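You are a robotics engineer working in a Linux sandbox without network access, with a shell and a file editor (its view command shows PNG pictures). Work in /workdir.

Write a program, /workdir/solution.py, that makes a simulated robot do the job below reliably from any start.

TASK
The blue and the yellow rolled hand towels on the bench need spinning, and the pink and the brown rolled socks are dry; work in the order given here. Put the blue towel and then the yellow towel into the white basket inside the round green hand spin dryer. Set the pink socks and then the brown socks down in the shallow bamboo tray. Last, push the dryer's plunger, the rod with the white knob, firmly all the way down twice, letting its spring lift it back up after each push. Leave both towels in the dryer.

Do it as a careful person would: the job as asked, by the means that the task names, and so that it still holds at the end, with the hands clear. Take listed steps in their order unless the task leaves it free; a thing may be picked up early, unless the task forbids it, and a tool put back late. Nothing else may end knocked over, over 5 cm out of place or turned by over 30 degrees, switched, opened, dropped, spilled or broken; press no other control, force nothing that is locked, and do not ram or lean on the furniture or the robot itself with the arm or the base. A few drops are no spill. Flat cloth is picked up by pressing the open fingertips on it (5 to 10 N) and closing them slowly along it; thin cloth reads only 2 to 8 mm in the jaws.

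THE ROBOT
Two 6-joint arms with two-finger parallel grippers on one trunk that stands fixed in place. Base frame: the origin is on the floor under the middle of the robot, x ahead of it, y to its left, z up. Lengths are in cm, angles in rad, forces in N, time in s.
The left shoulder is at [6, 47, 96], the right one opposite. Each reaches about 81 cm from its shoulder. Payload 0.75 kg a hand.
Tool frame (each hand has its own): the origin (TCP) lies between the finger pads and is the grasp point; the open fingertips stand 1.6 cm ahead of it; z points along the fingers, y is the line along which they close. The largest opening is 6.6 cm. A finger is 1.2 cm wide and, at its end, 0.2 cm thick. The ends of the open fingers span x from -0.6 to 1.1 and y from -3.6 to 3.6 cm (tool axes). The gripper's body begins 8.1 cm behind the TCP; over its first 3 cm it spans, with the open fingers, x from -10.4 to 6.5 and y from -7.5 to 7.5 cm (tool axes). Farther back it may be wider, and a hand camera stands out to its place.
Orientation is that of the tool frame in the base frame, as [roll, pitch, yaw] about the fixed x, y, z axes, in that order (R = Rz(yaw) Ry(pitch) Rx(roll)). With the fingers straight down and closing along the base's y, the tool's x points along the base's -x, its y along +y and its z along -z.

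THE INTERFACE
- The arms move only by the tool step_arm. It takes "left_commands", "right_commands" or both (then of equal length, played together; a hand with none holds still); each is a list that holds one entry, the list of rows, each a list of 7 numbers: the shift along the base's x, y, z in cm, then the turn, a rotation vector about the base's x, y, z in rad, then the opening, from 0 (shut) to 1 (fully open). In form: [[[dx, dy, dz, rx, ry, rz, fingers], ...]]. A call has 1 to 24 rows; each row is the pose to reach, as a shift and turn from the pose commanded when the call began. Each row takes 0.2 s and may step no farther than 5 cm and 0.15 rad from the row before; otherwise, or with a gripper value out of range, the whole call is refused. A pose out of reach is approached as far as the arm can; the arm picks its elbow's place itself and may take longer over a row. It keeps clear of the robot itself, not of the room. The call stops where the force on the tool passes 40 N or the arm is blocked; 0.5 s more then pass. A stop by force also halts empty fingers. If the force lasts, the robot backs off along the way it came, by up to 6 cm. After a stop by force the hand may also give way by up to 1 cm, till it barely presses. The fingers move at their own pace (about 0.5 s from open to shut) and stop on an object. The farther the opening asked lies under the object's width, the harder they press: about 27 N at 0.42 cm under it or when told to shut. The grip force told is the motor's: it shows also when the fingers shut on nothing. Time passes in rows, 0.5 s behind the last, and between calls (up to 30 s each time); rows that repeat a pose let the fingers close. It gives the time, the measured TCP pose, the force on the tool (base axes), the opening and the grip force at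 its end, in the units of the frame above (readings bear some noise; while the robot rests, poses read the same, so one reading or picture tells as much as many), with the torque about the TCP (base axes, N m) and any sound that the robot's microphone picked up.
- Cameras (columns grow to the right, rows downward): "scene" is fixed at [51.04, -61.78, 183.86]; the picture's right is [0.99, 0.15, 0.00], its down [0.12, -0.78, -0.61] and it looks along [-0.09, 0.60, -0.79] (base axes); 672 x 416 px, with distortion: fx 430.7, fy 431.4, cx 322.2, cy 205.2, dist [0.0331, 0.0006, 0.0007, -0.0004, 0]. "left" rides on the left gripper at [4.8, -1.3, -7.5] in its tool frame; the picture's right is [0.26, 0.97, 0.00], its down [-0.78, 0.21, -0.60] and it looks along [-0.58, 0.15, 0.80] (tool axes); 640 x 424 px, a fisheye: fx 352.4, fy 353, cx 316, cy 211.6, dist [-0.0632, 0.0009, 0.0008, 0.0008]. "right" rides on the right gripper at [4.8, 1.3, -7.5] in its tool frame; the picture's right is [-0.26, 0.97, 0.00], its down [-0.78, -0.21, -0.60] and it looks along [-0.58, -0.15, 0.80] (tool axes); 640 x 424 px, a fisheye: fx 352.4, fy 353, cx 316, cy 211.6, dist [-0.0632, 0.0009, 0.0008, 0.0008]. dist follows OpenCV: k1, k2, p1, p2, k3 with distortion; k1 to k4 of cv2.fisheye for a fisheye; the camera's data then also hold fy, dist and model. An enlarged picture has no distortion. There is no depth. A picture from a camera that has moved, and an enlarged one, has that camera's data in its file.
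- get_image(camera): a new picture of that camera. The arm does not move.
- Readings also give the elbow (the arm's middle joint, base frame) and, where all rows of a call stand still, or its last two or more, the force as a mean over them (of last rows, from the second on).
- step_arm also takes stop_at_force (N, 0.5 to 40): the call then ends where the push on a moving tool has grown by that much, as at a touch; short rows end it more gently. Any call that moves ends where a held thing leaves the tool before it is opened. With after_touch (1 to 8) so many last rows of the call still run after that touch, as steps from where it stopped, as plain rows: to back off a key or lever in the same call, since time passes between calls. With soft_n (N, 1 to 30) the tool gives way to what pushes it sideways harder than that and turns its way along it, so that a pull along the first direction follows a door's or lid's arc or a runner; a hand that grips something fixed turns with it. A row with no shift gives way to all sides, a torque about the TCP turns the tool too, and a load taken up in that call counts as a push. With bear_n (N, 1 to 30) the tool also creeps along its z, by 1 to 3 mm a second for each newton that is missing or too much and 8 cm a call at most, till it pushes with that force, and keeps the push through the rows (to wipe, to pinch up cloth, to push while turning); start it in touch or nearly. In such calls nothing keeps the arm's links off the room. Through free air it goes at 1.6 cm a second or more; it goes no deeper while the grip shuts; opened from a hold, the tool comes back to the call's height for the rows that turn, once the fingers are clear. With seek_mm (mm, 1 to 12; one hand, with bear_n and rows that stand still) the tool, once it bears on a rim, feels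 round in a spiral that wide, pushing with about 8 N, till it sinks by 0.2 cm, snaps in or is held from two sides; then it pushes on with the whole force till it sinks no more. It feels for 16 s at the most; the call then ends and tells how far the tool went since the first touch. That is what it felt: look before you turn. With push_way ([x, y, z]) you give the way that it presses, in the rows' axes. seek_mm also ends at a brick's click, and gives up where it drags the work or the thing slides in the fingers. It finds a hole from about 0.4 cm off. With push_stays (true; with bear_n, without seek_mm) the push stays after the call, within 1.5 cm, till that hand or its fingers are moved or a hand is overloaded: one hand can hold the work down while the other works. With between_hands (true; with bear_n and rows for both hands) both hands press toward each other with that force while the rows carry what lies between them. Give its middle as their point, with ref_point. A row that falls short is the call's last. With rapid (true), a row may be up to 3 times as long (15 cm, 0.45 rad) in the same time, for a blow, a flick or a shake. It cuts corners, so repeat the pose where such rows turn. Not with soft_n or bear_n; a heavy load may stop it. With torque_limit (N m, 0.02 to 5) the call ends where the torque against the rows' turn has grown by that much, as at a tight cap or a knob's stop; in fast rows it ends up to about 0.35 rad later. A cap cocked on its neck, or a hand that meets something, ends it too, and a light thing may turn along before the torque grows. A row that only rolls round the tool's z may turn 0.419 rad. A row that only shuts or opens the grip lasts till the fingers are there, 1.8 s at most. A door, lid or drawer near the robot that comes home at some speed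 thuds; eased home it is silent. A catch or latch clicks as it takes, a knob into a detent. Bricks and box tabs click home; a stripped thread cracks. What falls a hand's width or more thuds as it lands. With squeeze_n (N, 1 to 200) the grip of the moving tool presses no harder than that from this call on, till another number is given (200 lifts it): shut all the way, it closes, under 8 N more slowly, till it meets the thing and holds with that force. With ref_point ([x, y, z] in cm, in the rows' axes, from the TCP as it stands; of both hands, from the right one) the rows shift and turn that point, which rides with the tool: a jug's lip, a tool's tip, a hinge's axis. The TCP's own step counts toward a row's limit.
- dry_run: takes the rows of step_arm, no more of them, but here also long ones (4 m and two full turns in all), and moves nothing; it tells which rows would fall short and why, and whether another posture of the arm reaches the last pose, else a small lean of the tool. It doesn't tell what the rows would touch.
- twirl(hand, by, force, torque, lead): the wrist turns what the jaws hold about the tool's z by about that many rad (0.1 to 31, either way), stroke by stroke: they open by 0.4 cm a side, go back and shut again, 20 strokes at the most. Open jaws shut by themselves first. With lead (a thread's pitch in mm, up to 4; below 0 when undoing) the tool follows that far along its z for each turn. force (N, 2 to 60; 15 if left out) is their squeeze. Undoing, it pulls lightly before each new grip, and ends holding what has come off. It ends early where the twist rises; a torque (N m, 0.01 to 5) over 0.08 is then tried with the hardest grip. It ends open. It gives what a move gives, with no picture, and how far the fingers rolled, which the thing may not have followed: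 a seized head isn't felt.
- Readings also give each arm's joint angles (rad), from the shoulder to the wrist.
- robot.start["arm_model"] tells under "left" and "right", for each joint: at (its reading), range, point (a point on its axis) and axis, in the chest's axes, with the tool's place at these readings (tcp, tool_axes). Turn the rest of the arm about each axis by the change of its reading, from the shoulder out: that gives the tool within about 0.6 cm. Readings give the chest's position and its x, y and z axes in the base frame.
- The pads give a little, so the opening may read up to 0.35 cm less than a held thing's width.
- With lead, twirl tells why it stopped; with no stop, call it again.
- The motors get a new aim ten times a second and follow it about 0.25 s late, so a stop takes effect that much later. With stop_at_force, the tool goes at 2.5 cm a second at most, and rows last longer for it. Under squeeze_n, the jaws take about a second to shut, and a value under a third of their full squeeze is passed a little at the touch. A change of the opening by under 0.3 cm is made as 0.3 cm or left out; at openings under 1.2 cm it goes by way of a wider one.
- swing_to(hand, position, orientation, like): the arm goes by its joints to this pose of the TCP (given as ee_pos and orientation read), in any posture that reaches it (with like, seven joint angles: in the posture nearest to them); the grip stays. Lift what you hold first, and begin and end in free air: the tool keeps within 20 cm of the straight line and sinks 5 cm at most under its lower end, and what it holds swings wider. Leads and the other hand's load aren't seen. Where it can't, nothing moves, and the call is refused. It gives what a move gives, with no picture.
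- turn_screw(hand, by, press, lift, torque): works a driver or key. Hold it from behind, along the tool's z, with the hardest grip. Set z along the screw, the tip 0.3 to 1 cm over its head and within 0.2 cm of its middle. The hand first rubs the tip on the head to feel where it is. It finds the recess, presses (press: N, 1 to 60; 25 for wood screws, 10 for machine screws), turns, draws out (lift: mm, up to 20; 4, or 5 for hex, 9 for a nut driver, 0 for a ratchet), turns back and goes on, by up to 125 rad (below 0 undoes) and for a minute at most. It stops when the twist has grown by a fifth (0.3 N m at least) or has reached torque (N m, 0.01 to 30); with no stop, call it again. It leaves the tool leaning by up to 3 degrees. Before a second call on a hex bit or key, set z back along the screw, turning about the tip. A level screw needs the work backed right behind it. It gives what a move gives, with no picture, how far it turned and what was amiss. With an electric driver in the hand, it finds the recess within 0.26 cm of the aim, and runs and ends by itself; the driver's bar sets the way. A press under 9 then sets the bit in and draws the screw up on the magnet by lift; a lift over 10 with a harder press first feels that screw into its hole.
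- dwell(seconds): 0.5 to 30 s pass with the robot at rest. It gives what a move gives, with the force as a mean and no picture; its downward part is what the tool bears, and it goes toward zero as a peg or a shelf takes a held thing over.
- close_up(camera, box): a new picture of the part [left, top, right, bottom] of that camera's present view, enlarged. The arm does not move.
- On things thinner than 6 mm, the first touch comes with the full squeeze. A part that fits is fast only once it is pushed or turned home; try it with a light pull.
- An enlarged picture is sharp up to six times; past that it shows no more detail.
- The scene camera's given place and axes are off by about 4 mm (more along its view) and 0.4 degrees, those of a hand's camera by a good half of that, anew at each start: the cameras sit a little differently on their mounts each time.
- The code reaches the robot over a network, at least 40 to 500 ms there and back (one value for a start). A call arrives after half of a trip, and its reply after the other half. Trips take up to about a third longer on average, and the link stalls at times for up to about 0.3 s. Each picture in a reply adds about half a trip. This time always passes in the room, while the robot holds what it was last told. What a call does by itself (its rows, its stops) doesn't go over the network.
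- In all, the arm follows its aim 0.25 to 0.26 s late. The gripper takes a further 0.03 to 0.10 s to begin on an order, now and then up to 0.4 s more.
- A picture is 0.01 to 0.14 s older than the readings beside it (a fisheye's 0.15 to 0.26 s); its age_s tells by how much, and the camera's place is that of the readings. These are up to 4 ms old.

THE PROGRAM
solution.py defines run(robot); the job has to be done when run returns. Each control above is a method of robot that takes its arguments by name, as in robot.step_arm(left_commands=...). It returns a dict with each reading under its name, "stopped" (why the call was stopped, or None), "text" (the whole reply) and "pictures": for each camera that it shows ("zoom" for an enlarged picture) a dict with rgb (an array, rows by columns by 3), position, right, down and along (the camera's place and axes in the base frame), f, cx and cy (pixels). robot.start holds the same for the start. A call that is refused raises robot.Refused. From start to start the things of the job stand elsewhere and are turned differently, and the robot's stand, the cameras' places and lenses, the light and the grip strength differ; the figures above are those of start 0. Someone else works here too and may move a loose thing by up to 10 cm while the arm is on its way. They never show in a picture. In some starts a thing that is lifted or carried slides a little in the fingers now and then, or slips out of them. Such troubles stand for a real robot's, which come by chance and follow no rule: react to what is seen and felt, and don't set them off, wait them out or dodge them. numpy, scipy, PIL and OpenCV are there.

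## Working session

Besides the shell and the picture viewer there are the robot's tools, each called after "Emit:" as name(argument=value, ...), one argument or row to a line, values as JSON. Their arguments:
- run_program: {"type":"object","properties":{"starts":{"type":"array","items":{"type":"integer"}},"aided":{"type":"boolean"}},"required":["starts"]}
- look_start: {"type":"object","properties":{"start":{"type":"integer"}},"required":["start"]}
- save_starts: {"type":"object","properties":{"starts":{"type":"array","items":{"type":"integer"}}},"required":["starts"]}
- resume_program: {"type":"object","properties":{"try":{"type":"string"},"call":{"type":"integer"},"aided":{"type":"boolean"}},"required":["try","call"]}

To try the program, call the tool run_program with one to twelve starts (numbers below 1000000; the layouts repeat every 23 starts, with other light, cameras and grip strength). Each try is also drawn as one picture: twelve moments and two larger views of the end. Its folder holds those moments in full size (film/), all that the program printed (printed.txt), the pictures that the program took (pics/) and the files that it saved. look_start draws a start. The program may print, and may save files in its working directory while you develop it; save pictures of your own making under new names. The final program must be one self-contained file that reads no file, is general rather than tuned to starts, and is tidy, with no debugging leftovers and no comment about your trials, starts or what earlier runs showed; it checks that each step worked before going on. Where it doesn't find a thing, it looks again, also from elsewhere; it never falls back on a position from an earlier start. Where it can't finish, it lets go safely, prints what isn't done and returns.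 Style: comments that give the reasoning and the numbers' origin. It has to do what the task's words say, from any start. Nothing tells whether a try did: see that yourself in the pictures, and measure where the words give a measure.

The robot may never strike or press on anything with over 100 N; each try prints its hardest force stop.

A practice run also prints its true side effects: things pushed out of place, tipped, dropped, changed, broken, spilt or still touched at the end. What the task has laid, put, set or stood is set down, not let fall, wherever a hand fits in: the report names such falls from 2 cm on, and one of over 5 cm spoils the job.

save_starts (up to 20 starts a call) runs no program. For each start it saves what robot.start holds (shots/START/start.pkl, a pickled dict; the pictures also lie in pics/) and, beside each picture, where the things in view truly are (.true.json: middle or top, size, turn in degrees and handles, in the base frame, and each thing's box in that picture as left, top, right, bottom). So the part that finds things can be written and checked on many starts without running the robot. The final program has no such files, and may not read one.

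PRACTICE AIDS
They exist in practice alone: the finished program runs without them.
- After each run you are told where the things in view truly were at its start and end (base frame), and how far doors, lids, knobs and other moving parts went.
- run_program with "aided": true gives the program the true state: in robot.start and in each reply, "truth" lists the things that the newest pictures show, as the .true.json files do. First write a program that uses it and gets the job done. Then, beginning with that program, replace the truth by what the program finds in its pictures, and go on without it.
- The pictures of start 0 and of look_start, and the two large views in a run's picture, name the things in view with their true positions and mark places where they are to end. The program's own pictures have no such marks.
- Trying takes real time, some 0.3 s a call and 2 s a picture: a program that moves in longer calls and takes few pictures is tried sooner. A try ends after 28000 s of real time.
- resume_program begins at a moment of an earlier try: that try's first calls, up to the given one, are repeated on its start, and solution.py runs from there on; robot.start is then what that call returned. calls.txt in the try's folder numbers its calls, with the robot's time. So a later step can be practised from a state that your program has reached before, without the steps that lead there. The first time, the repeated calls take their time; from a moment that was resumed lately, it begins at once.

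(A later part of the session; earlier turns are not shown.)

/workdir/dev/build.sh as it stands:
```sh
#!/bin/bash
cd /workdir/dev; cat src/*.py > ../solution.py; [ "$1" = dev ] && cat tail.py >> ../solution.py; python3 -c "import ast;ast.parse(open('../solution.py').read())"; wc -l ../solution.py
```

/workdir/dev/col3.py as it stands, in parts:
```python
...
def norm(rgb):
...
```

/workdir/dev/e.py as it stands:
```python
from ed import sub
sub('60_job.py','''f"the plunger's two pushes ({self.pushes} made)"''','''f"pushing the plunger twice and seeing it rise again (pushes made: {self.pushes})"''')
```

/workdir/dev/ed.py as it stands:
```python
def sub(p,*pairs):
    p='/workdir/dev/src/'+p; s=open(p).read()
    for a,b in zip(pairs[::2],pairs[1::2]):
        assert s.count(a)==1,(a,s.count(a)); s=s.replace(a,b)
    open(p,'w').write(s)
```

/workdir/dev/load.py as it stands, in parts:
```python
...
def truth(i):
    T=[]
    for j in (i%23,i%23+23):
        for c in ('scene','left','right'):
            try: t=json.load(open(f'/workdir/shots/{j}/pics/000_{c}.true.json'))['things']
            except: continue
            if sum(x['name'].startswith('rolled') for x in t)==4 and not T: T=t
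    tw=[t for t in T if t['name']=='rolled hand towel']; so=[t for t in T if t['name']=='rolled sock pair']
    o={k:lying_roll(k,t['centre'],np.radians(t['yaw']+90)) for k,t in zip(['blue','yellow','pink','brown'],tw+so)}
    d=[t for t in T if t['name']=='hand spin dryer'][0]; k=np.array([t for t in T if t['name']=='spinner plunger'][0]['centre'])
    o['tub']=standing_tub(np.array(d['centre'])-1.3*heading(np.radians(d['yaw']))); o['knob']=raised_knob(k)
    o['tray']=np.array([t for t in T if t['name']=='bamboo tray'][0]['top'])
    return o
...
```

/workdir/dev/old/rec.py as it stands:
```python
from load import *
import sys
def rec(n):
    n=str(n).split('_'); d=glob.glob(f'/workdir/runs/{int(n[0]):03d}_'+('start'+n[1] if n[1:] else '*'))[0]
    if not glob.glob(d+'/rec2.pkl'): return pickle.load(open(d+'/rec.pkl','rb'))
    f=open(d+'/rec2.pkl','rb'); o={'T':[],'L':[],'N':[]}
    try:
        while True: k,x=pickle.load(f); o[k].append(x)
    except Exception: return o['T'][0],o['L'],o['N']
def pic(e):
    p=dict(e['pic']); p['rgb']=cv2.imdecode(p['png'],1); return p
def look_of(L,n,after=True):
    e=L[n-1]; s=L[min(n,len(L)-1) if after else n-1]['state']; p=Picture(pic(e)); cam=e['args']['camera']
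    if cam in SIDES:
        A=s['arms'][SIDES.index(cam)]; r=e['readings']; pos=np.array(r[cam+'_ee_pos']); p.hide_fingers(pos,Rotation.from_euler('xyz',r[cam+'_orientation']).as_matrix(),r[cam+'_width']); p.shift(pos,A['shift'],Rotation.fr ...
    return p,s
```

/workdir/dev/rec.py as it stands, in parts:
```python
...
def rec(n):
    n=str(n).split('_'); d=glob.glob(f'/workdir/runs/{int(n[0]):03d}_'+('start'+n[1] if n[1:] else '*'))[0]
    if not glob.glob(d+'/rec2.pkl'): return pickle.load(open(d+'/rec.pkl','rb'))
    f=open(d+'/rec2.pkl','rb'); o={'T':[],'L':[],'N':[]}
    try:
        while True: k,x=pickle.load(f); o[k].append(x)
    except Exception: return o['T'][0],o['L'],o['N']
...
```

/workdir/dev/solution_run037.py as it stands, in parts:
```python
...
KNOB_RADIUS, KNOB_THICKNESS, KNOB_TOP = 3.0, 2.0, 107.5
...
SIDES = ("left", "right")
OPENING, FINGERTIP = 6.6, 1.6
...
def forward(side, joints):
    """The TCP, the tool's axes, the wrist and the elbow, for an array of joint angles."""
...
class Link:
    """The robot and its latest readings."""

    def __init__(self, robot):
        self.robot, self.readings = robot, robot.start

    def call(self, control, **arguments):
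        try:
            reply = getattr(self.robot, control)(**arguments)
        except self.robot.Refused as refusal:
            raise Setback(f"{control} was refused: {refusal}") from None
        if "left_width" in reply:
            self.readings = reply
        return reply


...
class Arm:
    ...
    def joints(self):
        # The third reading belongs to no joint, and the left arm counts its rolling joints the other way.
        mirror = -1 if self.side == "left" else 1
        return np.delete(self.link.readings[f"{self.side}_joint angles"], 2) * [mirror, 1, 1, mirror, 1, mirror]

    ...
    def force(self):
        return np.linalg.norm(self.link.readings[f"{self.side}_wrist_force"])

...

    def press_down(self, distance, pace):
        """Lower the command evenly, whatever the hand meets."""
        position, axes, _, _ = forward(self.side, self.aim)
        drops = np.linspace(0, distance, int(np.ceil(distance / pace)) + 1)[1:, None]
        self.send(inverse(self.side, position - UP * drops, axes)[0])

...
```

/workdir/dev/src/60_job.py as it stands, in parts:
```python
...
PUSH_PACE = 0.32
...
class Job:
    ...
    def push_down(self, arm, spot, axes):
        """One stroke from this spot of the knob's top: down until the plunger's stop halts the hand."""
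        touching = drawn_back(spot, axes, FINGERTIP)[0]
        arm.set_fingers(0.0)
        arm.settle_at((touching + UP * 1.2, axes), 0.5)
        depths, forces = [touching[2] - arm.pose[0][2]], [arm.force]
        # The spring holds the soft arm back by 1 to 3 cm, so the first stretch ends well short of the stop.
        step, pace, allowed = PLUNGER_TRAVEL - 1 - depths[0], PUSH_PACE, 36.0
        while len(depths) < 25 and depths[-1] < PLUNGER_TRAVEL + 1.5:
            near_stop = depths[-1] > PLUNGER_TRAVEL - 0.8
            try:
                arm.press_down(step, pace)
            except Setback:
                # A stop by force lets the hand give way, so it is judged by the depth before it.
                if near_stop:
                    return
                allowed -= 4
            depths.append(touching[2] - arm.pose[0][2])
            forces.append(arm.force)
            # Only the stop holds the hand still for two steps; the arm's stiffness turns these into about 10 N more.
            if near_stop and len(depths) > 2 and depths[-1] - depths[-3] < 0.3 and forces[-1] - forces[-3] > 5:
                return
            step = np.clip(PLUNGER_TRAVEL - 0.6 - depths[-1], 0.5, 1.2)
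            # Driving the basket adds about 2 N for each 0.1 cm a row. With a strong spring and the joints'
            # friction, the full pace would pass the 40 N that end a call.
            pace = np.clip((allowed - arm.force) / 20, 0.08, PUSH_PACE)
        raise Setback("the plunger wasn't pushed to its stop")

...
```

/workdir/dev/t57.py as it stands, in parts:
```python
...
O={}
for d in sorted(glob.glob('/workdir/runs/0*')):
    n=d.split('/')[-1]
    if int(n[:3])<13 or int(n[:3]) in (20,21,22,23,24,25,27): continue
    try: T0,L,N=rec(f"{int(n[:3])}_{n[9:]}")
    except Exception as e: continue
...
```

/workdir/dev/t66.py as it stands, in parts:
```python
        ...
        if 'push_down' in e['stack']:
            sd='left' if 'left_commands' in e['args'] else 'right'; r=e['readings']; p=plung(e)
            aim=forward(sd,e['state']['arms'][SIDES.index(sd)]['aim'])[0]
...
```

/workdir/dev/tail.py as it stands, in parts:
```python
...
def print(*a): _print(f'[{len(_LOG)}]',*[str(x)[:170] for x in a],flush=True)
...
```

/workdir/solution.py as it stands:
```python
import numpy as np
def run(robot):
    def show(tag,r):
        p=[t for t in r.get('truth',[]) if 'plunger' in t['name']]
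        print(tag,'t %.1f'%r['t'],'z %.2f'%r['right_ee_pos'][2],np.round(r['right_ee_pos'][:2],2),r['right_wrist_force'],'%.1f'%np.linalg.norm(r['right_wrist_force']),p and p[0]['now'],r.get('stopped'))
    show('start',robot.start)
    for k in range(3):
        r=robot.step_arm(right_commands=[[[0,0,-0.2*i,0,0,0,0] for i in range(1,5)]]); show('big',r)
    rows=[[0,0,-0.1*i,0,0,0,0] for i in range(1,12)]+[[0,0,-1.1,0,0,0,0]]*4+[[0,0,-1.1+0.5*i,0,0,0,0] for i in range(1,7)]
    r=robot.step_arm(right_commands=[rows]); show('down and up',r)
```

```bash
cd /workdir/dev; cp solution_run037.py ../solution.py; cat > t67.py <<'EOF'
# force against depth in every push
from rec import *
first=int(sys.argv[1]); K=[];BASE=[];OFF=[];NOISE=[]
for d in sorted(glob.glob('/workdir/runs/0*')):
    n=d.split('/')[-1]
    if int(n[:3])<first or not glob.glob(d+'/rec2.pkl'): continue
    T0,L,N=rec(f"{int(n[:3])}_{n[9:]}")
    P=[];cur=[]
    for i,e in enumerate(L[:-1]):
        if 'press_down' in e['stack'] and e['truth']:
            sd='left' if 'left_commands' in e['args'] else 'right'; r=e['readings']
            t=[t for t in e['truth'] if t['name']=='spinner plunger']
            if not t: continue
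            aim=forward(sd,L[i+1]['state']['arms'][SIDES.index(sd)]['aim'])[0][2]
            cur.append((KNOB_TOP+FINGERTIP-r[sd+'_ee_pos'][2],t[0]['now'],np.linalg.norm(r[sd+'_wrist_force']),r[sd+'_wrist_force'][2],aim,bool(e['stopped']),r[sd+'_joint angles'][3]))
        elif cur: P.append(np.array(cur)); cur=[]
    for p in P:
        ok=p[p[:,5]==0]; free=ok[(ok[:,1]>5.5)&(ok[:,1]<6.95)]
        if len(free): BASE.append(free[-1,2]); OFF.append(np.median(ok[:,0]-ok[:,1])); NOISE+=list(np.diff(free[:,2]))
        for a,b in zip(ok,ok[1:]):
            if a[1]>=6.98: K.append(((b[2]-a[2])/(a[4]-b[4]),(b[0]-a[0])/(a[4]-b[4]),a[2],b[6]))
        if len(sys.argv)>2: print(n[:3],n[9:],'el%.1f'%p[0,6],' '.join('%.2f:%.0f%s'%(x[1],x[2],'S'*int(x[5])) for x in p if x[1]>5 or x[5]))
K=np.array(K); np.set_printoptions(precision=2,suppress=True)
print('n',len(BASE),'force just before the stop',np.percentile(BASE,[0,10,50,90,98,100]))
print('read-true depth',np.percentile(OFF,[0,2,10,50,90,98,100]))
print('force change per free step',np.percentile(NOISE,[0,2,10,50,90,98,100]))
print('n',len(K),'N/cm at the stop',np.percentile(K[:,0],[0,10,50,90,100]),'progress/command',np.percentile(K[:,1],[0,10,50,90,100]))
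EOF
python3 t67.py 26; python3 t67.py 35 v
```

```text
n 122 force just before the stop [20.43 23.38 28.61 32.95 34.16 34.69]
read-true depth [-0.49 -0.4  -0.33 -0.1   0.07  0.4   0.74]
force change per free step [-1.77 -1.2  -0.76  0.52  1.82  2.31  3.16]
n 54 N/cm at the stop [ 2.19  7.03 11.5  16.64 24.86] progress/command [0.   0.01 0.02 0.05 0.14]
035 204 el1.4 5.26:29 6.15:32 6.51:31 6.85:32 5.43:17S
035 204 el1.4 5.24:30 6.19:32 6.64:32 7.00:34 5.50:18S
035 212 el1.5 5.71:32 6.25:30 6.70:33 7.00:37 5.73:15S
035 212 el1.5 5.44:31 6.43:33 6.72:33 7.00:39 5.75:16S
035 213 el1.7 5.45:24 6.29:23 6.56:22 6.91:24 7.00:36 6.45:11S
035 213 el1.7 5.39:23 6.41:24 6.76:24 7.00:30 7.00:40
035 214 el1.3 5.10:26 5.99:26 6.42:27 6.88:28 7.00:36 6.16:12S
035 214 el1.3 5.14:27 6.02:27 6.47:27 6.87:26 7.00:36 6.15:11S
035 215 el1.6 5.10:26 6.03:28 6.45:27 6.89:29 6.01:15S
035 215 el1.7 5.14:26 6.08:28 6.38:28 6.72:28 7.00:38 6.02:14S
035 216 el1.7 5.73:23 6.30:23 6.77:24 7.00:29 7.00:36
035 216 el1.7 5.70:23 6.35:23 6.79:23 7.00:31 7.00:37
035 217 el1.0 5.46:23 6.30:25 6.64:24 6.97:25 7.00:32 7.00:35
035 217 el1.1 5.47:24 6.27:25 6.52:24 7.00:26 7.00:33 7.00:36
035 218 el1.4 5.44:26 6.31:28 6.75:28 7.00:34 7.00:38
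035 218 el1.4 5.01:26 5.93:27 6.65:28 7.00:31 7.00:38
035 219 el1.7 5.35:20 6.23:21 6.70:22 7.00:28 7.00:34 6.56:8S
035 219 el1.6 5.63:22 6.15:21 6.58:21 6.96:22 7.00:33 6.57:9S
035 220 el1.4 5.26:23 6.15:23 6.62:24 6.99:25 7.00:33 6.39:9S
035 220 el1.4 5.33:22 6.29:23 6.65:22 7.00:28 7.00:34 6.40:9S
035 221 el1.4 5.58:32 6.19:33 6.60:32 6.95:34 5.69:15S
035 221 el1.4 5.60:33 6.18:33 6.63:34 6.98:34 5.67:15S
035 222 el1.7 5.16:28 6.06:29 6.53:32 6.89:31 5.87:17S
035 222 el1.7 5.06:29 6.00:29 6.43:30 6.84:30 5.86:17S
036 103 el1.2 5.67:27 6.65:29 7.00:31 7.00:37 5.40:16S
036 103 el1.3 5.22:27 6.30:30 6.61:29 6.95:29 7.00:38 5.44:16S
036 105 el1.4 5.65:31 6.29:32 6.57:32 7.00:35 5.68:17S
036 105 el1.5 5.53:30 6.22:31 6.77:33 6.96:31 5.68:16S
036 218 el1.4 5.44:28 6.32:28 6.73:27 7.00:34 7.00:39
036 218 el1.3 5.41:27 6.32:27 6.71:29 7.00:34 7.00:38 5.49:16S
036 220 el1.6 5.39:23 6.20:23 6.61:23 6.88:23 7.00:33 7.00:39
036 220 el1.6 5.42:23 6.26:23 6.63:23 7.00:27 7.00:34 6.37:9S
036 223 el1.4 5.78:22 6.12:22 6.39:21 6.81:22 7.00:30 7.00:32
036 223 el1.3 5.79:22 6.14:23 6.48:21 6.82:23 7.00:30 7.00:34
036 224 el1.2 5.37:29 6.19:30 6.57:31 7.00:34 7.00:39 4.97:16S
036 224 el1.2 5.46:30 6.42:32 6.86:32 7.00:37 4.98:16S
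036 225 el1.3 5.38:28 6.24:30 6.71:31 6.99:32 5.51:16S
036 225 el1.4 5.36:29 6.13:30 6.55:31 6.91:33 5.51:15S
036 226 el1.3 5.50:31 6.36:31 6.78:32 7.00:38 5.63:16S
036 226 el1.4 5.42:31 6.28:31 6.65:33 7.00:36 5.62:17S
036 228 el1.4 5.35:29 6.24:30 6.77:31 7.00:36 5.35:17S
036 228 el1.4 5.34:30 6.26:30 6.78:31 7.00:37 5.35:16S
036 229 el1.4 5.57:24 6.40:26 6.73:25 7.00:28 7.00:34
036 229 el1.4 5.53:25 6.24:25 6.65:26 6.99:25 7.00:34 7.00:39
036 230 el1.3 5.02:29 5.86:30 6.73:32 6.82:32 7.00:39
036 230 el1.3 5.07:31 5.94:31 6.44:30 6.86:32 7.00:40 5.12:15S
036 231 el1.1 5.54:29 6.12:31 6.56:33 6.94:32 7.00:40 5.22:17S
036 231 el1.2 5.60:31 6.21:33 6.58:33 6.94:33 5.22:17S
n 48 force just before the stop [21.16 22.99 28.96 32.82 33.24 34.29]
read-true depth [-0.49 -0.49 -0.36 -0.09  0.07  0.39  0.4 ]
force change per free step [-1.65 -1.52 -0.9   0.43  1.77  2.14  3.16]
n 22 N/cm at the stop [ 4.29  7.42 11.69 16.09 19.75] progress/command [0.   0.02 0.02 0.04 0.06]
```

```bash
cd /workdir/dev; cp -r src src_v11; python3 - <<'EOF'
from ed import sub
sub('60_job.py','while len(depths) < 25 and','while len(depths) < 40 and',
'''            # Only the stop holds the hand still for two steps; the arm's stiffness turns these into about 10 N more.
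            if near_stop and len(depths) > 2 and depths[-1] - depths[-3] < 0.3 and forces[-1] - forces[-3] > 5:
                return
            step = np.clip(PLUNGER_TRAVEL - 0.6 - depths[-1], 0.5, 1.2)
            # Driving the basket adds about 2 N for each 0.1 cm a row. With a strong spring and the joints'
            # friction, the full pace would pass the 40 N that end a call.
            pace = np.clip((allowed - arm.force) / 20, 0.08, PUSH_PACE)
''','''            # Over 0.3 cm, the spring and the reading's noise add 3 N at most; only the stop adds more.
            if near_stop and arm.force - min(f for d, f in zip(depths, forces) if d > depths[-1] - 0.3) > 5:
                return
            # The spring and the joints' friction take up to 35 of the 40 N that end a call. The rest sets the step,
            # since the stop adds up to 3 N for each 0.1 cm, and the pace, since the basket adds 2 N per 0.1 cm a row.
            step = max(min(PLUNGER_TRAVEL - 0.6 - depths[-1], 1.2), np.clip((39 - arm.force) / 30, 0.1, 0.5))
            pace = np.clip((allowed - arm.force) / 20, 0.08, PUSH_PACE)
''')
EOF
awk 'length>120' src/*.py; ./build.sh dev
```

```text
1874 ../solution.py
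```

Emit:
run_program(
  starts=[303,305,222,73,208,221,304,302,232,233,234,235],
  aided=true,
)

```text
start 303: the program ran to its end; ended at 260 s after 145 calls; force stops 1, the hardest at 40 N; side effects: none; picture: runs/040_start303/film.png
truly, at the start (base frame, cm): rolled hand towel middle [36.9, 6.8, 87.1], turned 110.0 degrees; hand spin dryer middle [40.5, -21.3, 95.0], turned -90.0 degrees; rolled hand towel middle [59.3, 6.6, 87.1], turned 63.0 degrees; rolled sock pair middle [32.2, 17.3, 87.7], turned -39.0 degrees; bamboo tray top [52.0, 25.0, 85.4], turned -90.0 degrees; rolled sock pair middle [34.2, 37.7, 87.7], turned 124.0 degrees; spinner plunger middle [40.5, -36.5, 105.5], slid to -0.0 (shut 0.0, open 7.0); hand spinner basket middle [40.5, -20.0, 94.7], turned to -0.0 degrees (shut 0.0, open 360.0); bamboo tray middle [52.0, 25.0, 85.9], turned -90.0 degrees
truly, at the end (base frame, cm): rolled hand towel middle [36.1, -22.5, 92.1]; hand spin dryer middle [40.5, -21.3, 95.0], turned -90.0 degrees; rolled hand towel middle [42.8, -14.9, 92.1]; rolled sock pair middle [51.9, 21.2, 88.3]; bamboo tray top [52.0, 25.0, 85.4], turned -90.0 degrees; rolled sock pair middle [52.1, 28.2, 88.3]; spinner plunger middle [40.5, -36.5, 105.5], slid to -0.0 (shut 0.0, open 7.0); hand spinner basket middle [40.5, -20.0, 94.7], turned to 35759.2 degrees (shut 0.0, open 360.0); bamboo tray middle [52.0, 25.0, 85.9], turned -90.0 degrees
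truly, parts that move: spinner plunger slides from 0 (shut) to 70 (open) mm: -0 at the start, -0 to 70 on the way, -0 at the end; hand spinner basket turns from 0 (shut) to 360 (open) degrees: -0 at the start, -17.3 to 35759.2 on the way, 35759.2 at the end; hot towel cabinet switch turns from -10 (shut) to 10 (open) degrees: -10 at the start, -10 to -10 on the way, -10 at the end; ultrasonic cleaner start button slides from 0 (shut) to 3 (open) mm: -0 at the start, -0 to -0 on the way, -0 at the end; hot towel cabinet door turns from 0 (shut) to 100 (open) degrees: 0 at the start, 0 to 0 on the way, 0 at the end; ultrasonic cleaner lid turns from 0 (shut) to 105 (open) degrees: -0 at the start, -0 to -0 on the way, -0 at the end
[10] deliver blue: the blue roll lies otherwise than planned
[145] Done.

start 305: the program ran to its end; ended at 281 s after 147 calls; force stops 1, the hardest at 40 N; side effects: none; picture: runs/040_start305/film.png
truly, at the start (base frame, cm): rolled hand towel middle [31.1, 7.1, 87.1], turned 13.0 degrees; hand spin dryer middle [40.5, -21.3, 95.0], turned -90.0 degrees; rolled hand towel middle [51.8, 8.2, 87.1], turned 58.0 degrees; rolled sock pair middle [33.4, 22.1, 87.7], turned 129.0 degrees; bamboo tray top [52.0, 25.0, 85.4], turned -90.0 degrees; rolled sock pair middle [33.1, 34.5, 87.7], turned -102.0 degrees; spinner plunger middle [40.5, -36.5, 105.5], slid to -0.0 (shut 0.0, open 7.0); hand spinner basket middle [40.5, -20.0, 94.7], turned to -0.0 degrees (shut 0.0, open 360.0); bamboo tray middle [52.0, 25.0, 85.9], turned -90.0 degrees
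truly, at the end (base frame, cm): rolled hand towel middle [45.5, -20.7, 92.1]; hand spin dryer middle [40.5, -21.3, 95.0], turned -90.0 degrees; rolled hand towel middle [35.2, -18.7, 92.1]; rolled sock pair middle [52.2, 19.5, 88.3]; rolled sock pair middle [52.0, 27.3, 88.3]; spinner plunger middle [40.5, -36.5, 105.5], slid to -0.0 (shut 0.0, open 7.0); hand spinner basket middle [40.5, -20.0, 94.7], turned to 32259.3 degrees (shut 0.0, open 360.0); bamboo tray middle [52.0, 25.0, 85.9], turned -90.0 degrees
truly, parts that move: spinner plunger slides from 0 (shut) to 70 (open) mm: -0 at the start, -0 to 70 on the way, -0 at the end; hand spinner basket turns from 0 (shut) to 360 (open) degrees: -0 at the start, -3.7 to 32259.3 on the way, 32259.3 at the end; hot towel cabinet switch turns from -10 (shut) to 10 (open) degrees: -10 at the start, -10 to -10 on the way, -10 at the end; hot towel cabinet door turns from 0 (shut) to 100 (open) degrees: 0 at the start, 0 to 0 on the way, 0 at the end; ultrasonic cleaner start button slides from 0 (shut) to 3 (open) mm: -0 at the start, -0 to -0 on the way, -0 at the end
[9] deliver blue: the blue roll lies otherwise than planned
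[147] Done.

start 222: the program ran to its end; ended at 195 s after 119 calls; force stops 1, the hardest at 40 N; side effects: none; picture: runs/040_start222/film.png
truly, at the start (base frame, cm): rolled hand towel middle [43.2, -9.5, 87.1], turned -116.0 degrees; hand spin dryer middle [40.5, -36.3, 95.0], turned -90.0 degrees; rolled hand towel middle [58.0, -7.1, 87.1], turned -103.0 degrees; rolled sock pair middle [37.0, 11.2, 87.7], turned -156.0 degrees; bamboo tray top [52.0, 10.0, 85.4], turned -90.0 degrees; rolled sock pair middle [43.0, 25.8, 87.7], turned -88.0 degrees; spinner plunger middle [40.5, -51.5, 105.5], slid to -0.0 (shut 0.0, open 7.0); hand spinner basket middle [40.5, -35.0, 94.7], turned to -0.0 degrees (shut 0.0, open 360.0)
truly, at the end (base frame, cm): rolled hand towel middle [44.6, -31.1, 92.1]; hand spin dryer middle [40.5, -36.3, 95.0], turned -90.0 degrees; rolled hand towel middle [36.1, -38.4, 92.1]; rolled sock pair middle [52.5, 6.8, 88.3]; bamboo tray top [52.0, 10.0, 85.4], turned -90.0 degrees; rolled sock pair middle [51.8, 14.5, 88.3]; spinner plunger middle [40.5, -51.5, 105.5], slid to -0.0 (shut 0.0, open 7.0); hand spinner basket middle [40.5, -35.0, 94.7], turned to 33216.4 degrees (shut 0.0, open 360.0)
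truly, parts that move: spinner plunger slides from 0 (shut) to 70 (open) mm: -0 at the start, -0 to 70 on the way, -0 at the end; hand spinner basket turns from 0 (shut) to 360 (open) degrees: -0 at the start, -0 to 33216.4 on the way, 33216.4 at the end; hot towel cabinet switch turns from -10 (shut) to 10 (open) degrees: -10 at the start, -10 to -10 on the way, -10 at the end; hot towel cabinet door turns from 0 (shut) to 100 (open) degrees: 0 at the start, 0 to 0 on the way, 0 at the end; ultrasonic cleaner start button slides from 0 (shut) to 3 (open) mm: -0 at the start, -0 to -0 on the way, -0 at the end; ultrasonic cleaner lid turns from 0 (shut) to 105 (open) degrees: -0 at the start, -0 to -0 on the way, -0 at the end
[119] Done.

start 73: the program ran to its end; ended at 235 s after 141 calls; force stops 2, the hardest at 40 N; side effects: none; picture: runs/040_start73/film.png
truly, at the start (base frame, cm): rolled hand towel middle [36.9, 6.8, 87.1], turned 110.0 degrees; hand spin dryer middle [40.5, -21.3, 95.0], turned -90.0 degrees; rolled hand towel middle [59.3, 6.6, 87.1], turned 63.0 degrees; rolled sock pair middle [32.2, 17.3, 87.7], turned -39.0 degrees; bamboo tray top [52.0, 25.0, 85.4], turned -90.0 degrees; rolled sock pair middle [34.2, 37.7, 87.7], turned 124.0 degrees; spinner plunger middle [40.5, -36.5, 105.5], slid to -0.0 (shut 0.0, open 7.0); hand spinner basket middle [40.5, -20.0, 94.7], turned to -0.0 degrees (shut 0.0, open 360.0); bamboo tray middle [52.0, 25.0, 85.9], turned -90.0 degrees
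truly, at the end (base frame, cm): rolled hand towel middle [42.5, -25.2, 92.1]; hand spin dryer middle [40.5, -21.3, 95.0], turned -90.0 degrees; rolled hand towel middle [36.8, -16.2, 92.1]; rolled sock pair middle [51.7, 20.2, 88.3]; rolled sock pair middle [51.7, 27.0, 88.3]; spinner plunger middle [40.5, -36.5, 105.5], slid to -0.0 (shut 0.0, open 7.0); hand spinner basket middle [40.5, -20.0, 94.7], turned to 29935.8 degrees (shut 0.0, open 360.0); bamboo tray middle [52.0, 25.0, 85.9], turned -90.0 degrees
truly, parts that move: spinner plunger slides from 0 (shut) to 70 (open) mm: -0 at the start, -0 to 69.7 on the way, -0 at the end; hand spinner basket turns from 0 (shut) to 360 (open) degrees: -0 at the start, -1.8 to 29935.8 on the way, 29935.8 at the end; hot towel cabinet switch turns from -10 (shut) to 10 (open) degrees: -10 at the start, -10 to -10 on the way, -10 at the end; ultrasonic cleaner start button slides from 0 (shut) to 3 (open) mm: -0 at the start, -0 to -0 on the way, -0 at the end; hot towel cabinet door turns from 0 (shut) to 100 (open) degrees: 0 at the start, 0 to 0 on the way, 0 at the end; ultrasonic cleaner lid turns from 0 (shut) to 105 (open) degrees: -0 at the start, -0 to -0 on the way, -0 at the end
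[141] Done.

start 208: the program ran to its end; ended at 264 s after 145 calls; force stops 1, the hardest at 40 N; side effects: none; picture: runs/040_start208/film.png
truly, at the start (base frame, cm): rolled hand towel middle [40.6, 5.3, 87.1], turned -159.0 degrees; hand spin dryer middle [50.5, -21.3, 95.0], turned -90.0 degrees; rolled hand towel middle [59.5, 10.5, 87.1], turned -88.0 degrees; rolled sock pair middle [48.7, 21.0, 87.7], turned -10.0 degrees; bamboo tray top [62.0, 25.0, 85.4], turned -90.0 degrees; rolled sock pair middle [43.2, 32.5, 87.7], turned -155.0 degrees; spinner plunger middle [50.5, -36.5, 105.5], slid to -0.0 (shut 0.0, open 7.0); hand spinner basket middle [50.5, -20.0, 94.7], turned to -0.0 degrees (shut 0.0, open 360.0)
truly, at the end (base frame, cm): rolled hand towel middle [45.3, -18.9, 92.1]; hand spin dryer middle [50.5, -21.3, 95.0], turned -90.0 degrees; rolled hand towel middle [55.2, -22.6, 92.1]; rolled sock pair middle [61.5, 28.5, 88.3]; bamboo tray top [62.0, 25.0, 85.4], turned -90.0 degrees; rolled sock pair middle [61.6, 20.9, 88.3]; spinner plunger middle [50.5, -36.5, 105.5], slid to -0.0 (shut 0.0, open 7.0); hand spinner basket middle [50.5, -20.0, 94.7], turned to 37311.6 degrees (shut 0.0, open 360.0)
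truly, parts that move: spinner plunger slides from 0 (shut) to 70 (open) mm: -0 at the start, -0 to 70 on the way, -0 at the end; hand spinner basket turns from 0 (shut) to 360 (open) degrees: -0 at the start, -1.5 to 37311.6 on the way, 37311.6 at the end; ultrasonic cleaner start button slides from 0 (shut) to 3 (open) mm: -0 at the start, -0 to -0 on the way, -0 at the end; hot towel cabinet switch turns from -10 (shut) to 10 (open) degrees: -10 at the start, -10 to -10 on the way, -10 at the end; hot towel cabinet door turns from 0 (shut) to 100 (open) degrees: 0 at the start, 0 to 0 on the way, 0 at the end
[145] Done.

start 221: the program ran to its end; ended at 239 s after 123 calls; force stops 0; side effects: none; picture: runs/040_start221/film.png
truly, at the start (base frame, cm): rolled hand towel middle [37.7, -11.0, 87.1], turned -55.0 degrees; hand spin dryer middle [45.5, -36.3, 95.0], turned -90.0 degrees; rolled hand towel middle [54.5, -7.7, 87.1], turned 93.0 degrees; rolled sock pair middle [37.5, 4.7, 87.7], turned -62.0 degrees; bamboo tray top [57.0, 10.0, 85.4], turned -90.0 degrees; rolled sock pair middle [42.7, 17.3, 87.7], turned 162.0 degrees; spinner plunger middle [45.5, -51.5, 105.5], slid to -0.0 (shut 0.0, open 7.0); hand spinner basket middle [45.5, -35.0, 94.7], turned to -0.0 degrees (shut 0.0, open 360.0)
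truly, at the end (base frame, cm): rolled hand towel middle [49.3, -38.6, 92.1]; hand spin dryer middle [45.5, -36.3, 95.0], turned -90.0 degrees; rolled hand towel middle [42.4, -30.4, 92.1]; rolled sock pair middle [58.2, 6.2, 88.3]; rolled sock pair middle [56.7, 13.3, 88.3]; spinner plunger middle [45.5, -51.5, 105.5], slid to -0.0 (shut 0.0, open 7.0); hand spinner basket middle [45.5, -35.0, 94.7], turned to 36320.8 degrees (shut 0.0, open 360.0)
truly, parts that move: spinner plunger slides from 0 (shut) to 70 (open) mm: -0 at the start, -0 to 70 on the way, -0 at the end; hand spinner basket turns from 0 (shut) to 360 (open) degrees: -0 at the start, -0 to 36320.8 on the way, 36320.8 at the end; ultrasonic cleaner start button slides from 0 (shut) to 3 (open) mm: -0 at the start, -0 to -0 on the way, -0 at the end; hot towel cabinet switch turns from -10 (shut) to 10 (open) degrees: -10 at the start, -10 to -10 on the way, -10 at the end; hot towel cabinet door turns from 0 (shut) to 100 (open) degrees: 0 at the start, 0 to 0 on the way, 0 at the end
[123] Done.

start 304: the program ran to its end; ended at 217 s after 126 calls; force stops 0; side effects: none; picture: runs/040_start304/film.png
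truly, at the start (base frame, cm): rolled hand towel middle [38.0, -10.0, 87.1], turned 77.0 degrees; hand spin dryer middle [45.5, -36.3, 95.0], turned -90.0 degrees; rolled hand towel middle [65.1, -17.4, 87.1], turned 26.0 degrees; rolled sock pair middle [42.8, 6.3, 87.7], turned 161.0 degrees; bamboo tray top [57.0, 10.0, 85.4], turned -90.0 degrees; rolled sock pair middle [35.1, 20.7, 87.7], turned 90.0 degrees; spinner plunger middle [45.5, -51.5, 105.5], slid to -0.0 (shut 0.0, open 7.0); hand spinner basket middle [45.5, -35.0, 94.7], turned to -0.0 degrees (shut 0.0, open 360.0)
truly, at the end (base frame, cm): rolled hand towel middle [43.9, -30.1, 92.1]; hand spin dryer middle [45.5, -36.3, 95.0], turned -90.0 degrees; rolled hand towel middle [49.0, -39.4, 92.1]; rolled sock pair middle [56.8, 13.9, 88.3]; bamboo tray top [57.0, 10.0, 85.4], turned -90.0 degrees; rolled sock pair middle [57.6, 5.8, 88.3]; spinner plunger middle [45.5, -51.5, 105.5], slid to -0.0 (shut 0.0, open 7.0); hand spinner basket middle [45.5, -35.0, 94.7], turned to 32294.8 degrees (shut 0.0, open 360.0)
truly, parts that move: spinner plunger slides from 0 (shut) to 70 (open) mm: -0 at the start, -0 to 70 on the way, -0 at the end; hand spinner basket turns from 0 (shut) to 360 (open) degrees: -0 at the start, -0 to 32294.8 on the way, 32294.8 at the end; ultrasonic cleaner start button slides from 0 (shut) to 3 (open) mm: -0 at the start, -0 to -0 on the way, -0 at the end; hot towel cabinet switch turns from -10 (shut) to 10 (open) degrees: -10 at the start, -10 to -10 on the way, -10 at the end; hot towel cabinet door turns from 0 (shut) to 100 (open) degrees: 0 at the start, 0 to 0 on the way, 0 at the end; ultrasonic cleaner lid turns from 0 (shut) to 105 (open) degrees: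 -0 at the start, -0 to -0 on the way, -0 at the end
[126] Done.

start 302: the program ran to its end; ended at 286 s after 153 calls; force stops 0; side effects: none; picture: runs/040_start302/film.png
truly, at the start (base frame, cm): rolled hand towel middle [41.7, 14.0, 87.1], turned -132.0 degrees; hand spin dryer middle [47.5, -21.4, 95.0], turned -86.0 degrees; rolled hand towel middle [61.4, 9.6, 87.1], turned 43.0 degrees; rolled sock pair middle [48.6, 26.3, 87.7], turned -92.0 degrees; bamboo tray top [62.0, 35.0, 85.4], turned -90.0 degrees; rolled sock pair middle [43.4, 39.4, 87.7], turned 8.0 degrees; spinner plunger middle [48.6, -36.6, 105.5], slid to -0.0 (shut 0.0, open 7.0); hand spinner basket middle [47.4, -20.1, 94.7], turned to -0.0 degrees (shut 0.0, open 360.0); wristwatch middle [50.0, -70.0, 85.5], turned 0.0 degrees
truly, at the end (base frame, cm): rolled hand towel middle [42.0, -20.9, 92.1]; hand spin dryer middle [47.4, -21.5, 95.0], turned -86.0 degrees; rolled hand towel middle [52.6, -22.1, 92.1]; rolled sock pair middle [62.2, 28.7, 88.3]; bamboo tray top [62.0, 35.0, 85.4], turned -90.0 degrees; rolled sock pair middle [63.4, 37.9, 88.3]; spinner plunger middle [48.5, -36.6, 105.5], slid to -0.0 (shut 0.0, open 7.0); hand spinner basket middle [47.3, -20.2, 94.7], turned to 38875.5 degrees (shut 0.0, open 360.0); wristwatch middle [50.0, -70.0, 85.5], turned 0.0 degrees
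truly, parts that move: spinner plunger slides from 0 (shut) to 70 (open) mm: -0 at the start, -0 to 70 on the way, -0 at the end; hand spinner basket turns from 0 (shut) to 360 (open) degrees: -0 at the start, -4.6 to 38875.5 on the way, 38875.5 at the end; hot towel cabinet switch turns from -10 (shut) to 10 (open) degrees: -10 at the start, -10 to -10 on the way, -10 at the end; hot towel cabinet door turns from 0 (shut) to 100 (open) degrees: 0 at the start, 0 to 0 on the way, 0 at the end; ultrasonic cleaner start button slides from 0 (shut) to 3 (open) mm: -0 at the start, -0 to -0 on the way, -0 at the end; ultrasonic cleaner lid turns from 0 (shut) to 105 (open) degrees: -0 at the start, -0 to -0 on the way, -0 at the end
[153] Done.

start 232: the program ran to its end; ended at 308 s after 137 calls; force stops 0; side effects: none; picture: runs/040_start232/film.png
truly, at the start (base frame, cm): rolled hand towel middle [31.2, 7.9, 87.1], turned 45.0 degrees; hand spin dryer middle [40.5, -21.3, 95.0], turned -90.0 degrees; rolled hand towel middle [61.8, 2.8, 87.1], turned -126.0 degrees; rolled sock pair middle [33.3, 23.5, 87.7], turned -80.0 degrees; bamboo tray top [52.0, 25.0, 85.4], turned -90.0 degrees; rolled sock pair middle [31.8, 36.6, 87.7], turned -165.0 degrees; spinner plunger middle [40.5, -36.5, 105.5], slid to -0.0 (shut 0.0, open 7.0); hand spinner basket middle [40.5, -20.0, 94.7], turned to -0.0 degrees (shut 0.0, open 360.0); bamboo tray middle [52.0, 25.0, 85.9], turned -90.0 degrees
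truly, at the end (base frame, cm): rolled hand towel middle [45.9, -18.1, 92.1]; hand spin dryer middle [40.5, -21.3, 95.0], turned -90.0 degrees; rolled hand towel middle [36.4, -23.2, 92.1]; rolled sock pair middle [51.1, 21.1, 88.3]; bamboo tray top [52.0, 25.0, 85.4], turned -90.0 degrees; rolled sock pair middle [52.2, 28.0, 88.3]; spinner plunger middle [40.5, -36.5, 105.5], slid to -0.0 (shut 0.0, open 7.0); hand spinner basket middle [40.5, -20.0, 94.7], turned to 35748.4 degrees (shut 0.0, open 360.0); bamboo tray middle [52.0, 25.0, 85.9], turned -90.0 degrees
truly, parts that move: spinner plunger slides from 0 (shut) to 70 (open) mm: -0 at the start, -0 to 70 on the way, -0 at the end; hand spinner basket turns from 0 (shut) to 360 (open) degrees: -0 at the start, -0 to 35748.4 on the way, 35748.4 at the end; ultrasonic cleaner start button slides from 0 (shut) to 3 (open) mm: -0 at the start, -0 to -0 on the way, -0 at the end; hot towel cabinet door turns from 0 (shut) to 100 (open) degrees: 0 at the start, 0 to 0 on the way, 0 at the end; hot towel cabinet switch turns from -10 (shut) to 10 (open) degrees: -10 at the start, -10 to -10 on the way, -10 at the end; ultrasonic cleaner lid turns from 0 (shut) to 105 (open) degrees: -0 at the start, -0 to -0 on the way, -0 at the end
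[137] Done.

start 233: the program ran to its end; ended at 289 s after 153 calls; force stops 0; side effects: none; picture: runs/040_start233/film.png
truly, at the start (base frame, cm): rolled hand towel middle [41.7, 14.0, 87.1], turned -132.0 degrees; hand spin dryer middle [47.5, -21.4, 95.0], turned -86.0 degrees; rolled hand towel middle [61.4, 9.6, 87.1], turned 43.0 degrees; rolled sock pair middle [48.6, 26.3, 87.7], turned -92.0 degrees; bamboo tray top [62.0, 35.0, 85.4], turned -90.0 degrees; rolled sock pair middle [43.4, 39.4, 87.7], turned 8.0 degrees; spinner plunger middle [48.6, -36.6, 105.5], slid to -0.0 (shut 0.0, open 7.0); hand spinner basket middle [47.4, -20.1, 94.7], turned to -0.0 degrees (shut 0.0, open 360.0); wristwatch middle [50.0, -70.0, 85.5], turned 0.0 degrees
truly, at the end (base frame, cm): rolled hand towel middle [45.2, -15.3, 92.1]; hand spin dryer middle [47.5, -21.4, 95.0], turned -86.0 degrees; rolled hand towel middle [47.6, -25.5, 92.1]; rolled sock pair middle [61.7, 29.4, 88.3]; rolled sock pair middle [61.6, 37.1, 88.3]; spinner plunger middle [48.6, -36.6, 105.5], slid to -0.0 (shut 0.0, open 7.0); hand spinner basket middle [47.4, -20.1, 94.7], turned to 39345.0 degrees (shut 0.0, open 360.0); wristwatch middle [50.0, -70.0, 85.5], turned 0.0 degrees
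truly, parts that move: spinner plunger slides from 0 (shut) to 70 (open) mm: -0 at the start, -0 to 70 on the way, -0 at the end; hand spinner basket turns from 0 (shut) to 360 (open) degrees: -0 at the start, -0 to 39345 on the way, 39345 at the end; hot towel cabinet switch turns from -10 (shut) to 10 (open) degrees: -10 at the start, -10 to -10 on the way, -10 at the end; hot towel cabinet door turns from 0 (shut) to 100 (open) degrees: 0 at the start, 0 to 0 on the way, 0 at the end; ultrasonic cleaner start button slides from 0 (shut) to 3 (open) mm: -0 at the start, -0 to -0 on the way, -0 at the end; ultrasonic cleaner lid turns from 0 (shut) to 105 (open) degrees: -0 at the start, -0 to -0 on the way, -0 at the end; iron heat dial turns from 0 (shut) to 270 (open) degrees: 0 at the start, 0 to 0 on the way, 0 at the end
[153] Done.

start 234: the program ran to its end; ended at 277 s after 132 calls; force stops 0; side effects: none; picture: runs/040_start234/film.png
truly, at the start (base frame, cm): rolled hand towel middle [36.9, 6.8, 87.1], turned 110.0 degrees; hand spin dryer middle [40.5, -21.3, 95.0], turned -90.0 degrees; rolled hand towel middle [59.3, 6.6, 87.1], turned 63.0 degrees; rolled sock pair middle [32.2, 17.3, 87.7], turned -39.0 degrees; bamboo tray top [52.0, 25.0, 85.4], turned -90.0 degrees; rolled sock pair middle [34.2, 37.7, 87.7], turned 124.0 degrees; spinner plunger middle [40.5, -36.5, 105.5], slid to -0.0 (shut 0.0, open 7.0); hand spinner basket middle [40.5, -20.0, 94.7], turned to -0.0 degrees (shut 0.0, open 360.0); bamboo tray middle [52.0, 25.0, 85.9], turned -90.0 degrees
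truly, at the end (base frame, cm): rolled hand towel middle [45.1, -17.1, 92.1]; hand spin dryer middle [40.5, -21.3, 95.0], turned -90.0 degrees; rolled hand towel middle [35.7, -23.0, 92.1]; rolled sock pair middle [52.6, 28.2, 88.3]; bamboo tray top [52.0, 25.0, 85.4], turned -90.0 degrees; rolled sock pair middle [52.4, 20.6, 88.3]; spinner plunger middle [40.5, -36.5, 105.5], slid to -0.0 (shut 0.0, open 7.0); hand spinner basket middle [40.5, -20.0, 94.7], turned to 37165.9 degrees (shut 0.0, open 360.0); bamboo tray middle [52.0, 25.0, 85.9], turned -90.0 degrees
truly, parts that move: spinner plunger slides from 0 (shut) to 70 (open) mm: -0 at the start, -0 to 70 on the way, -0 at the end; hand spinner basket turns from 0 (shut) to 360 (open) degrees: -0 at the start, -25.4 to 37165.9 on the way, 37165.9 at the end; hot towel cabinet door turns from 0 (shut) to 100 (open) degrees: 0 at the start, 0 to 0 on the way, 0 at the end; hot towel cabinet switch turns from -10 (shut) to 10 (open) degrees: -10 at the start, -10 to -10 on the way, -10 at the end; ultrasonic cleaner start button slides from 0 (shut) to 3 (open) mm: -0 at the start, -0 to -0 on the way, -0 at the end; ultrasonic cleaner lid turns from 0 (shut) to 105 (open) degrees: -0 at the start, -0 to -0 on the way, -0 at the end
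[132] Done.

start 235: the program ran to its end; ended at 247 s after 149 calls; force stops 0; side effects: none; picture: runs/040_start235/film.png
truly, at the start (base frame, cm): rolled hand towel middle [38.0, -10.0, 87.1], turned 77.0 degrees; hand spin dryer middle [45.5, -36.3, 95.0], turned -90.0 degrees; rolled hand towel middle [65.1, -17.4, 87.1], turned 26.0 degrees; rolled sock pair middle [42.8, 6.3, 87.7], turned 161.0 degrees; bamboo tray top [57.0, 10.0, 85.4], turned -90.0 degrees; rolled sock pair middle [35.1, 20.7, 87.7], turned 90.0 degrees; spinner plunger middle [45.5, -51.5, 105.5], slid to -0.0 (shut 0.0, open 7.0); hand spinner basket middle [45.5, -35.0, 94.7], turned to -0.0 degrees (shut 0.0, open 360.0)
truly, at the end (base frame, cm): rolled hand towel middle [50.3, -34.4, 92.1]; hand spin dryer middle [45.5, -36.3, 95.0], turned -90.0 degrees; rolled hand towel middle [41.3, -38.8, 92.1]; rolled sock pair middle [57.1, 13.4, 88.3]; bamboo tray top [57.0, 10.0, 85.4], turned -90.0 degrees; rolled sock pair middle [57.0, 5.4, 88.3]; spinner plunger middle [45.5, -51.5, 105.5], slid to -0.0 (shut 0.0, open 7.0); hand spinner basket middle [45.5, -35.0, 94.7], turned to 35520.0 degrees (shut 0.0, open 360.0)
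truly, parts that move: spinner plunger slides from 0 (shut) to 70 (open) mm: -0 at the start, -0 to 70 on the way, -0 at the end; hand spinner basket turns from 0 (shut) to 360 (open) degrees: -0 at the start, -2.4 to 35520 on the way, 35520 at the end; hot towel cabinet switch turns from -10 (shut) to 10 (open) degrees: -10 at the start, -10 to -10 on the way, -10 at the end; hot towel cabinet door turns from 0 (shut) to 100 (open) degrees: 0 at the start, 0 to 0 on the way, 0 at the end; ultrasonic cleaner start button slides from 0 (shut) to 3 (open) mm: -0 at the start, -0 to -0 on the way, -0 at the end; ultrasonic cleaner lid turns from 0 (shut) to 105 (open) degrees: -0 at the start, -0 to -0 on the way, -0 at the end
[10] deliver blue: the blue roll lies otherwise than planned
[50] deliver yellow: stopped in row 1 (right hand): the held thing left the tool; the commanded pose is now the measured one
[52] the yellow roll isn't in the fingers
[149] Done.
```

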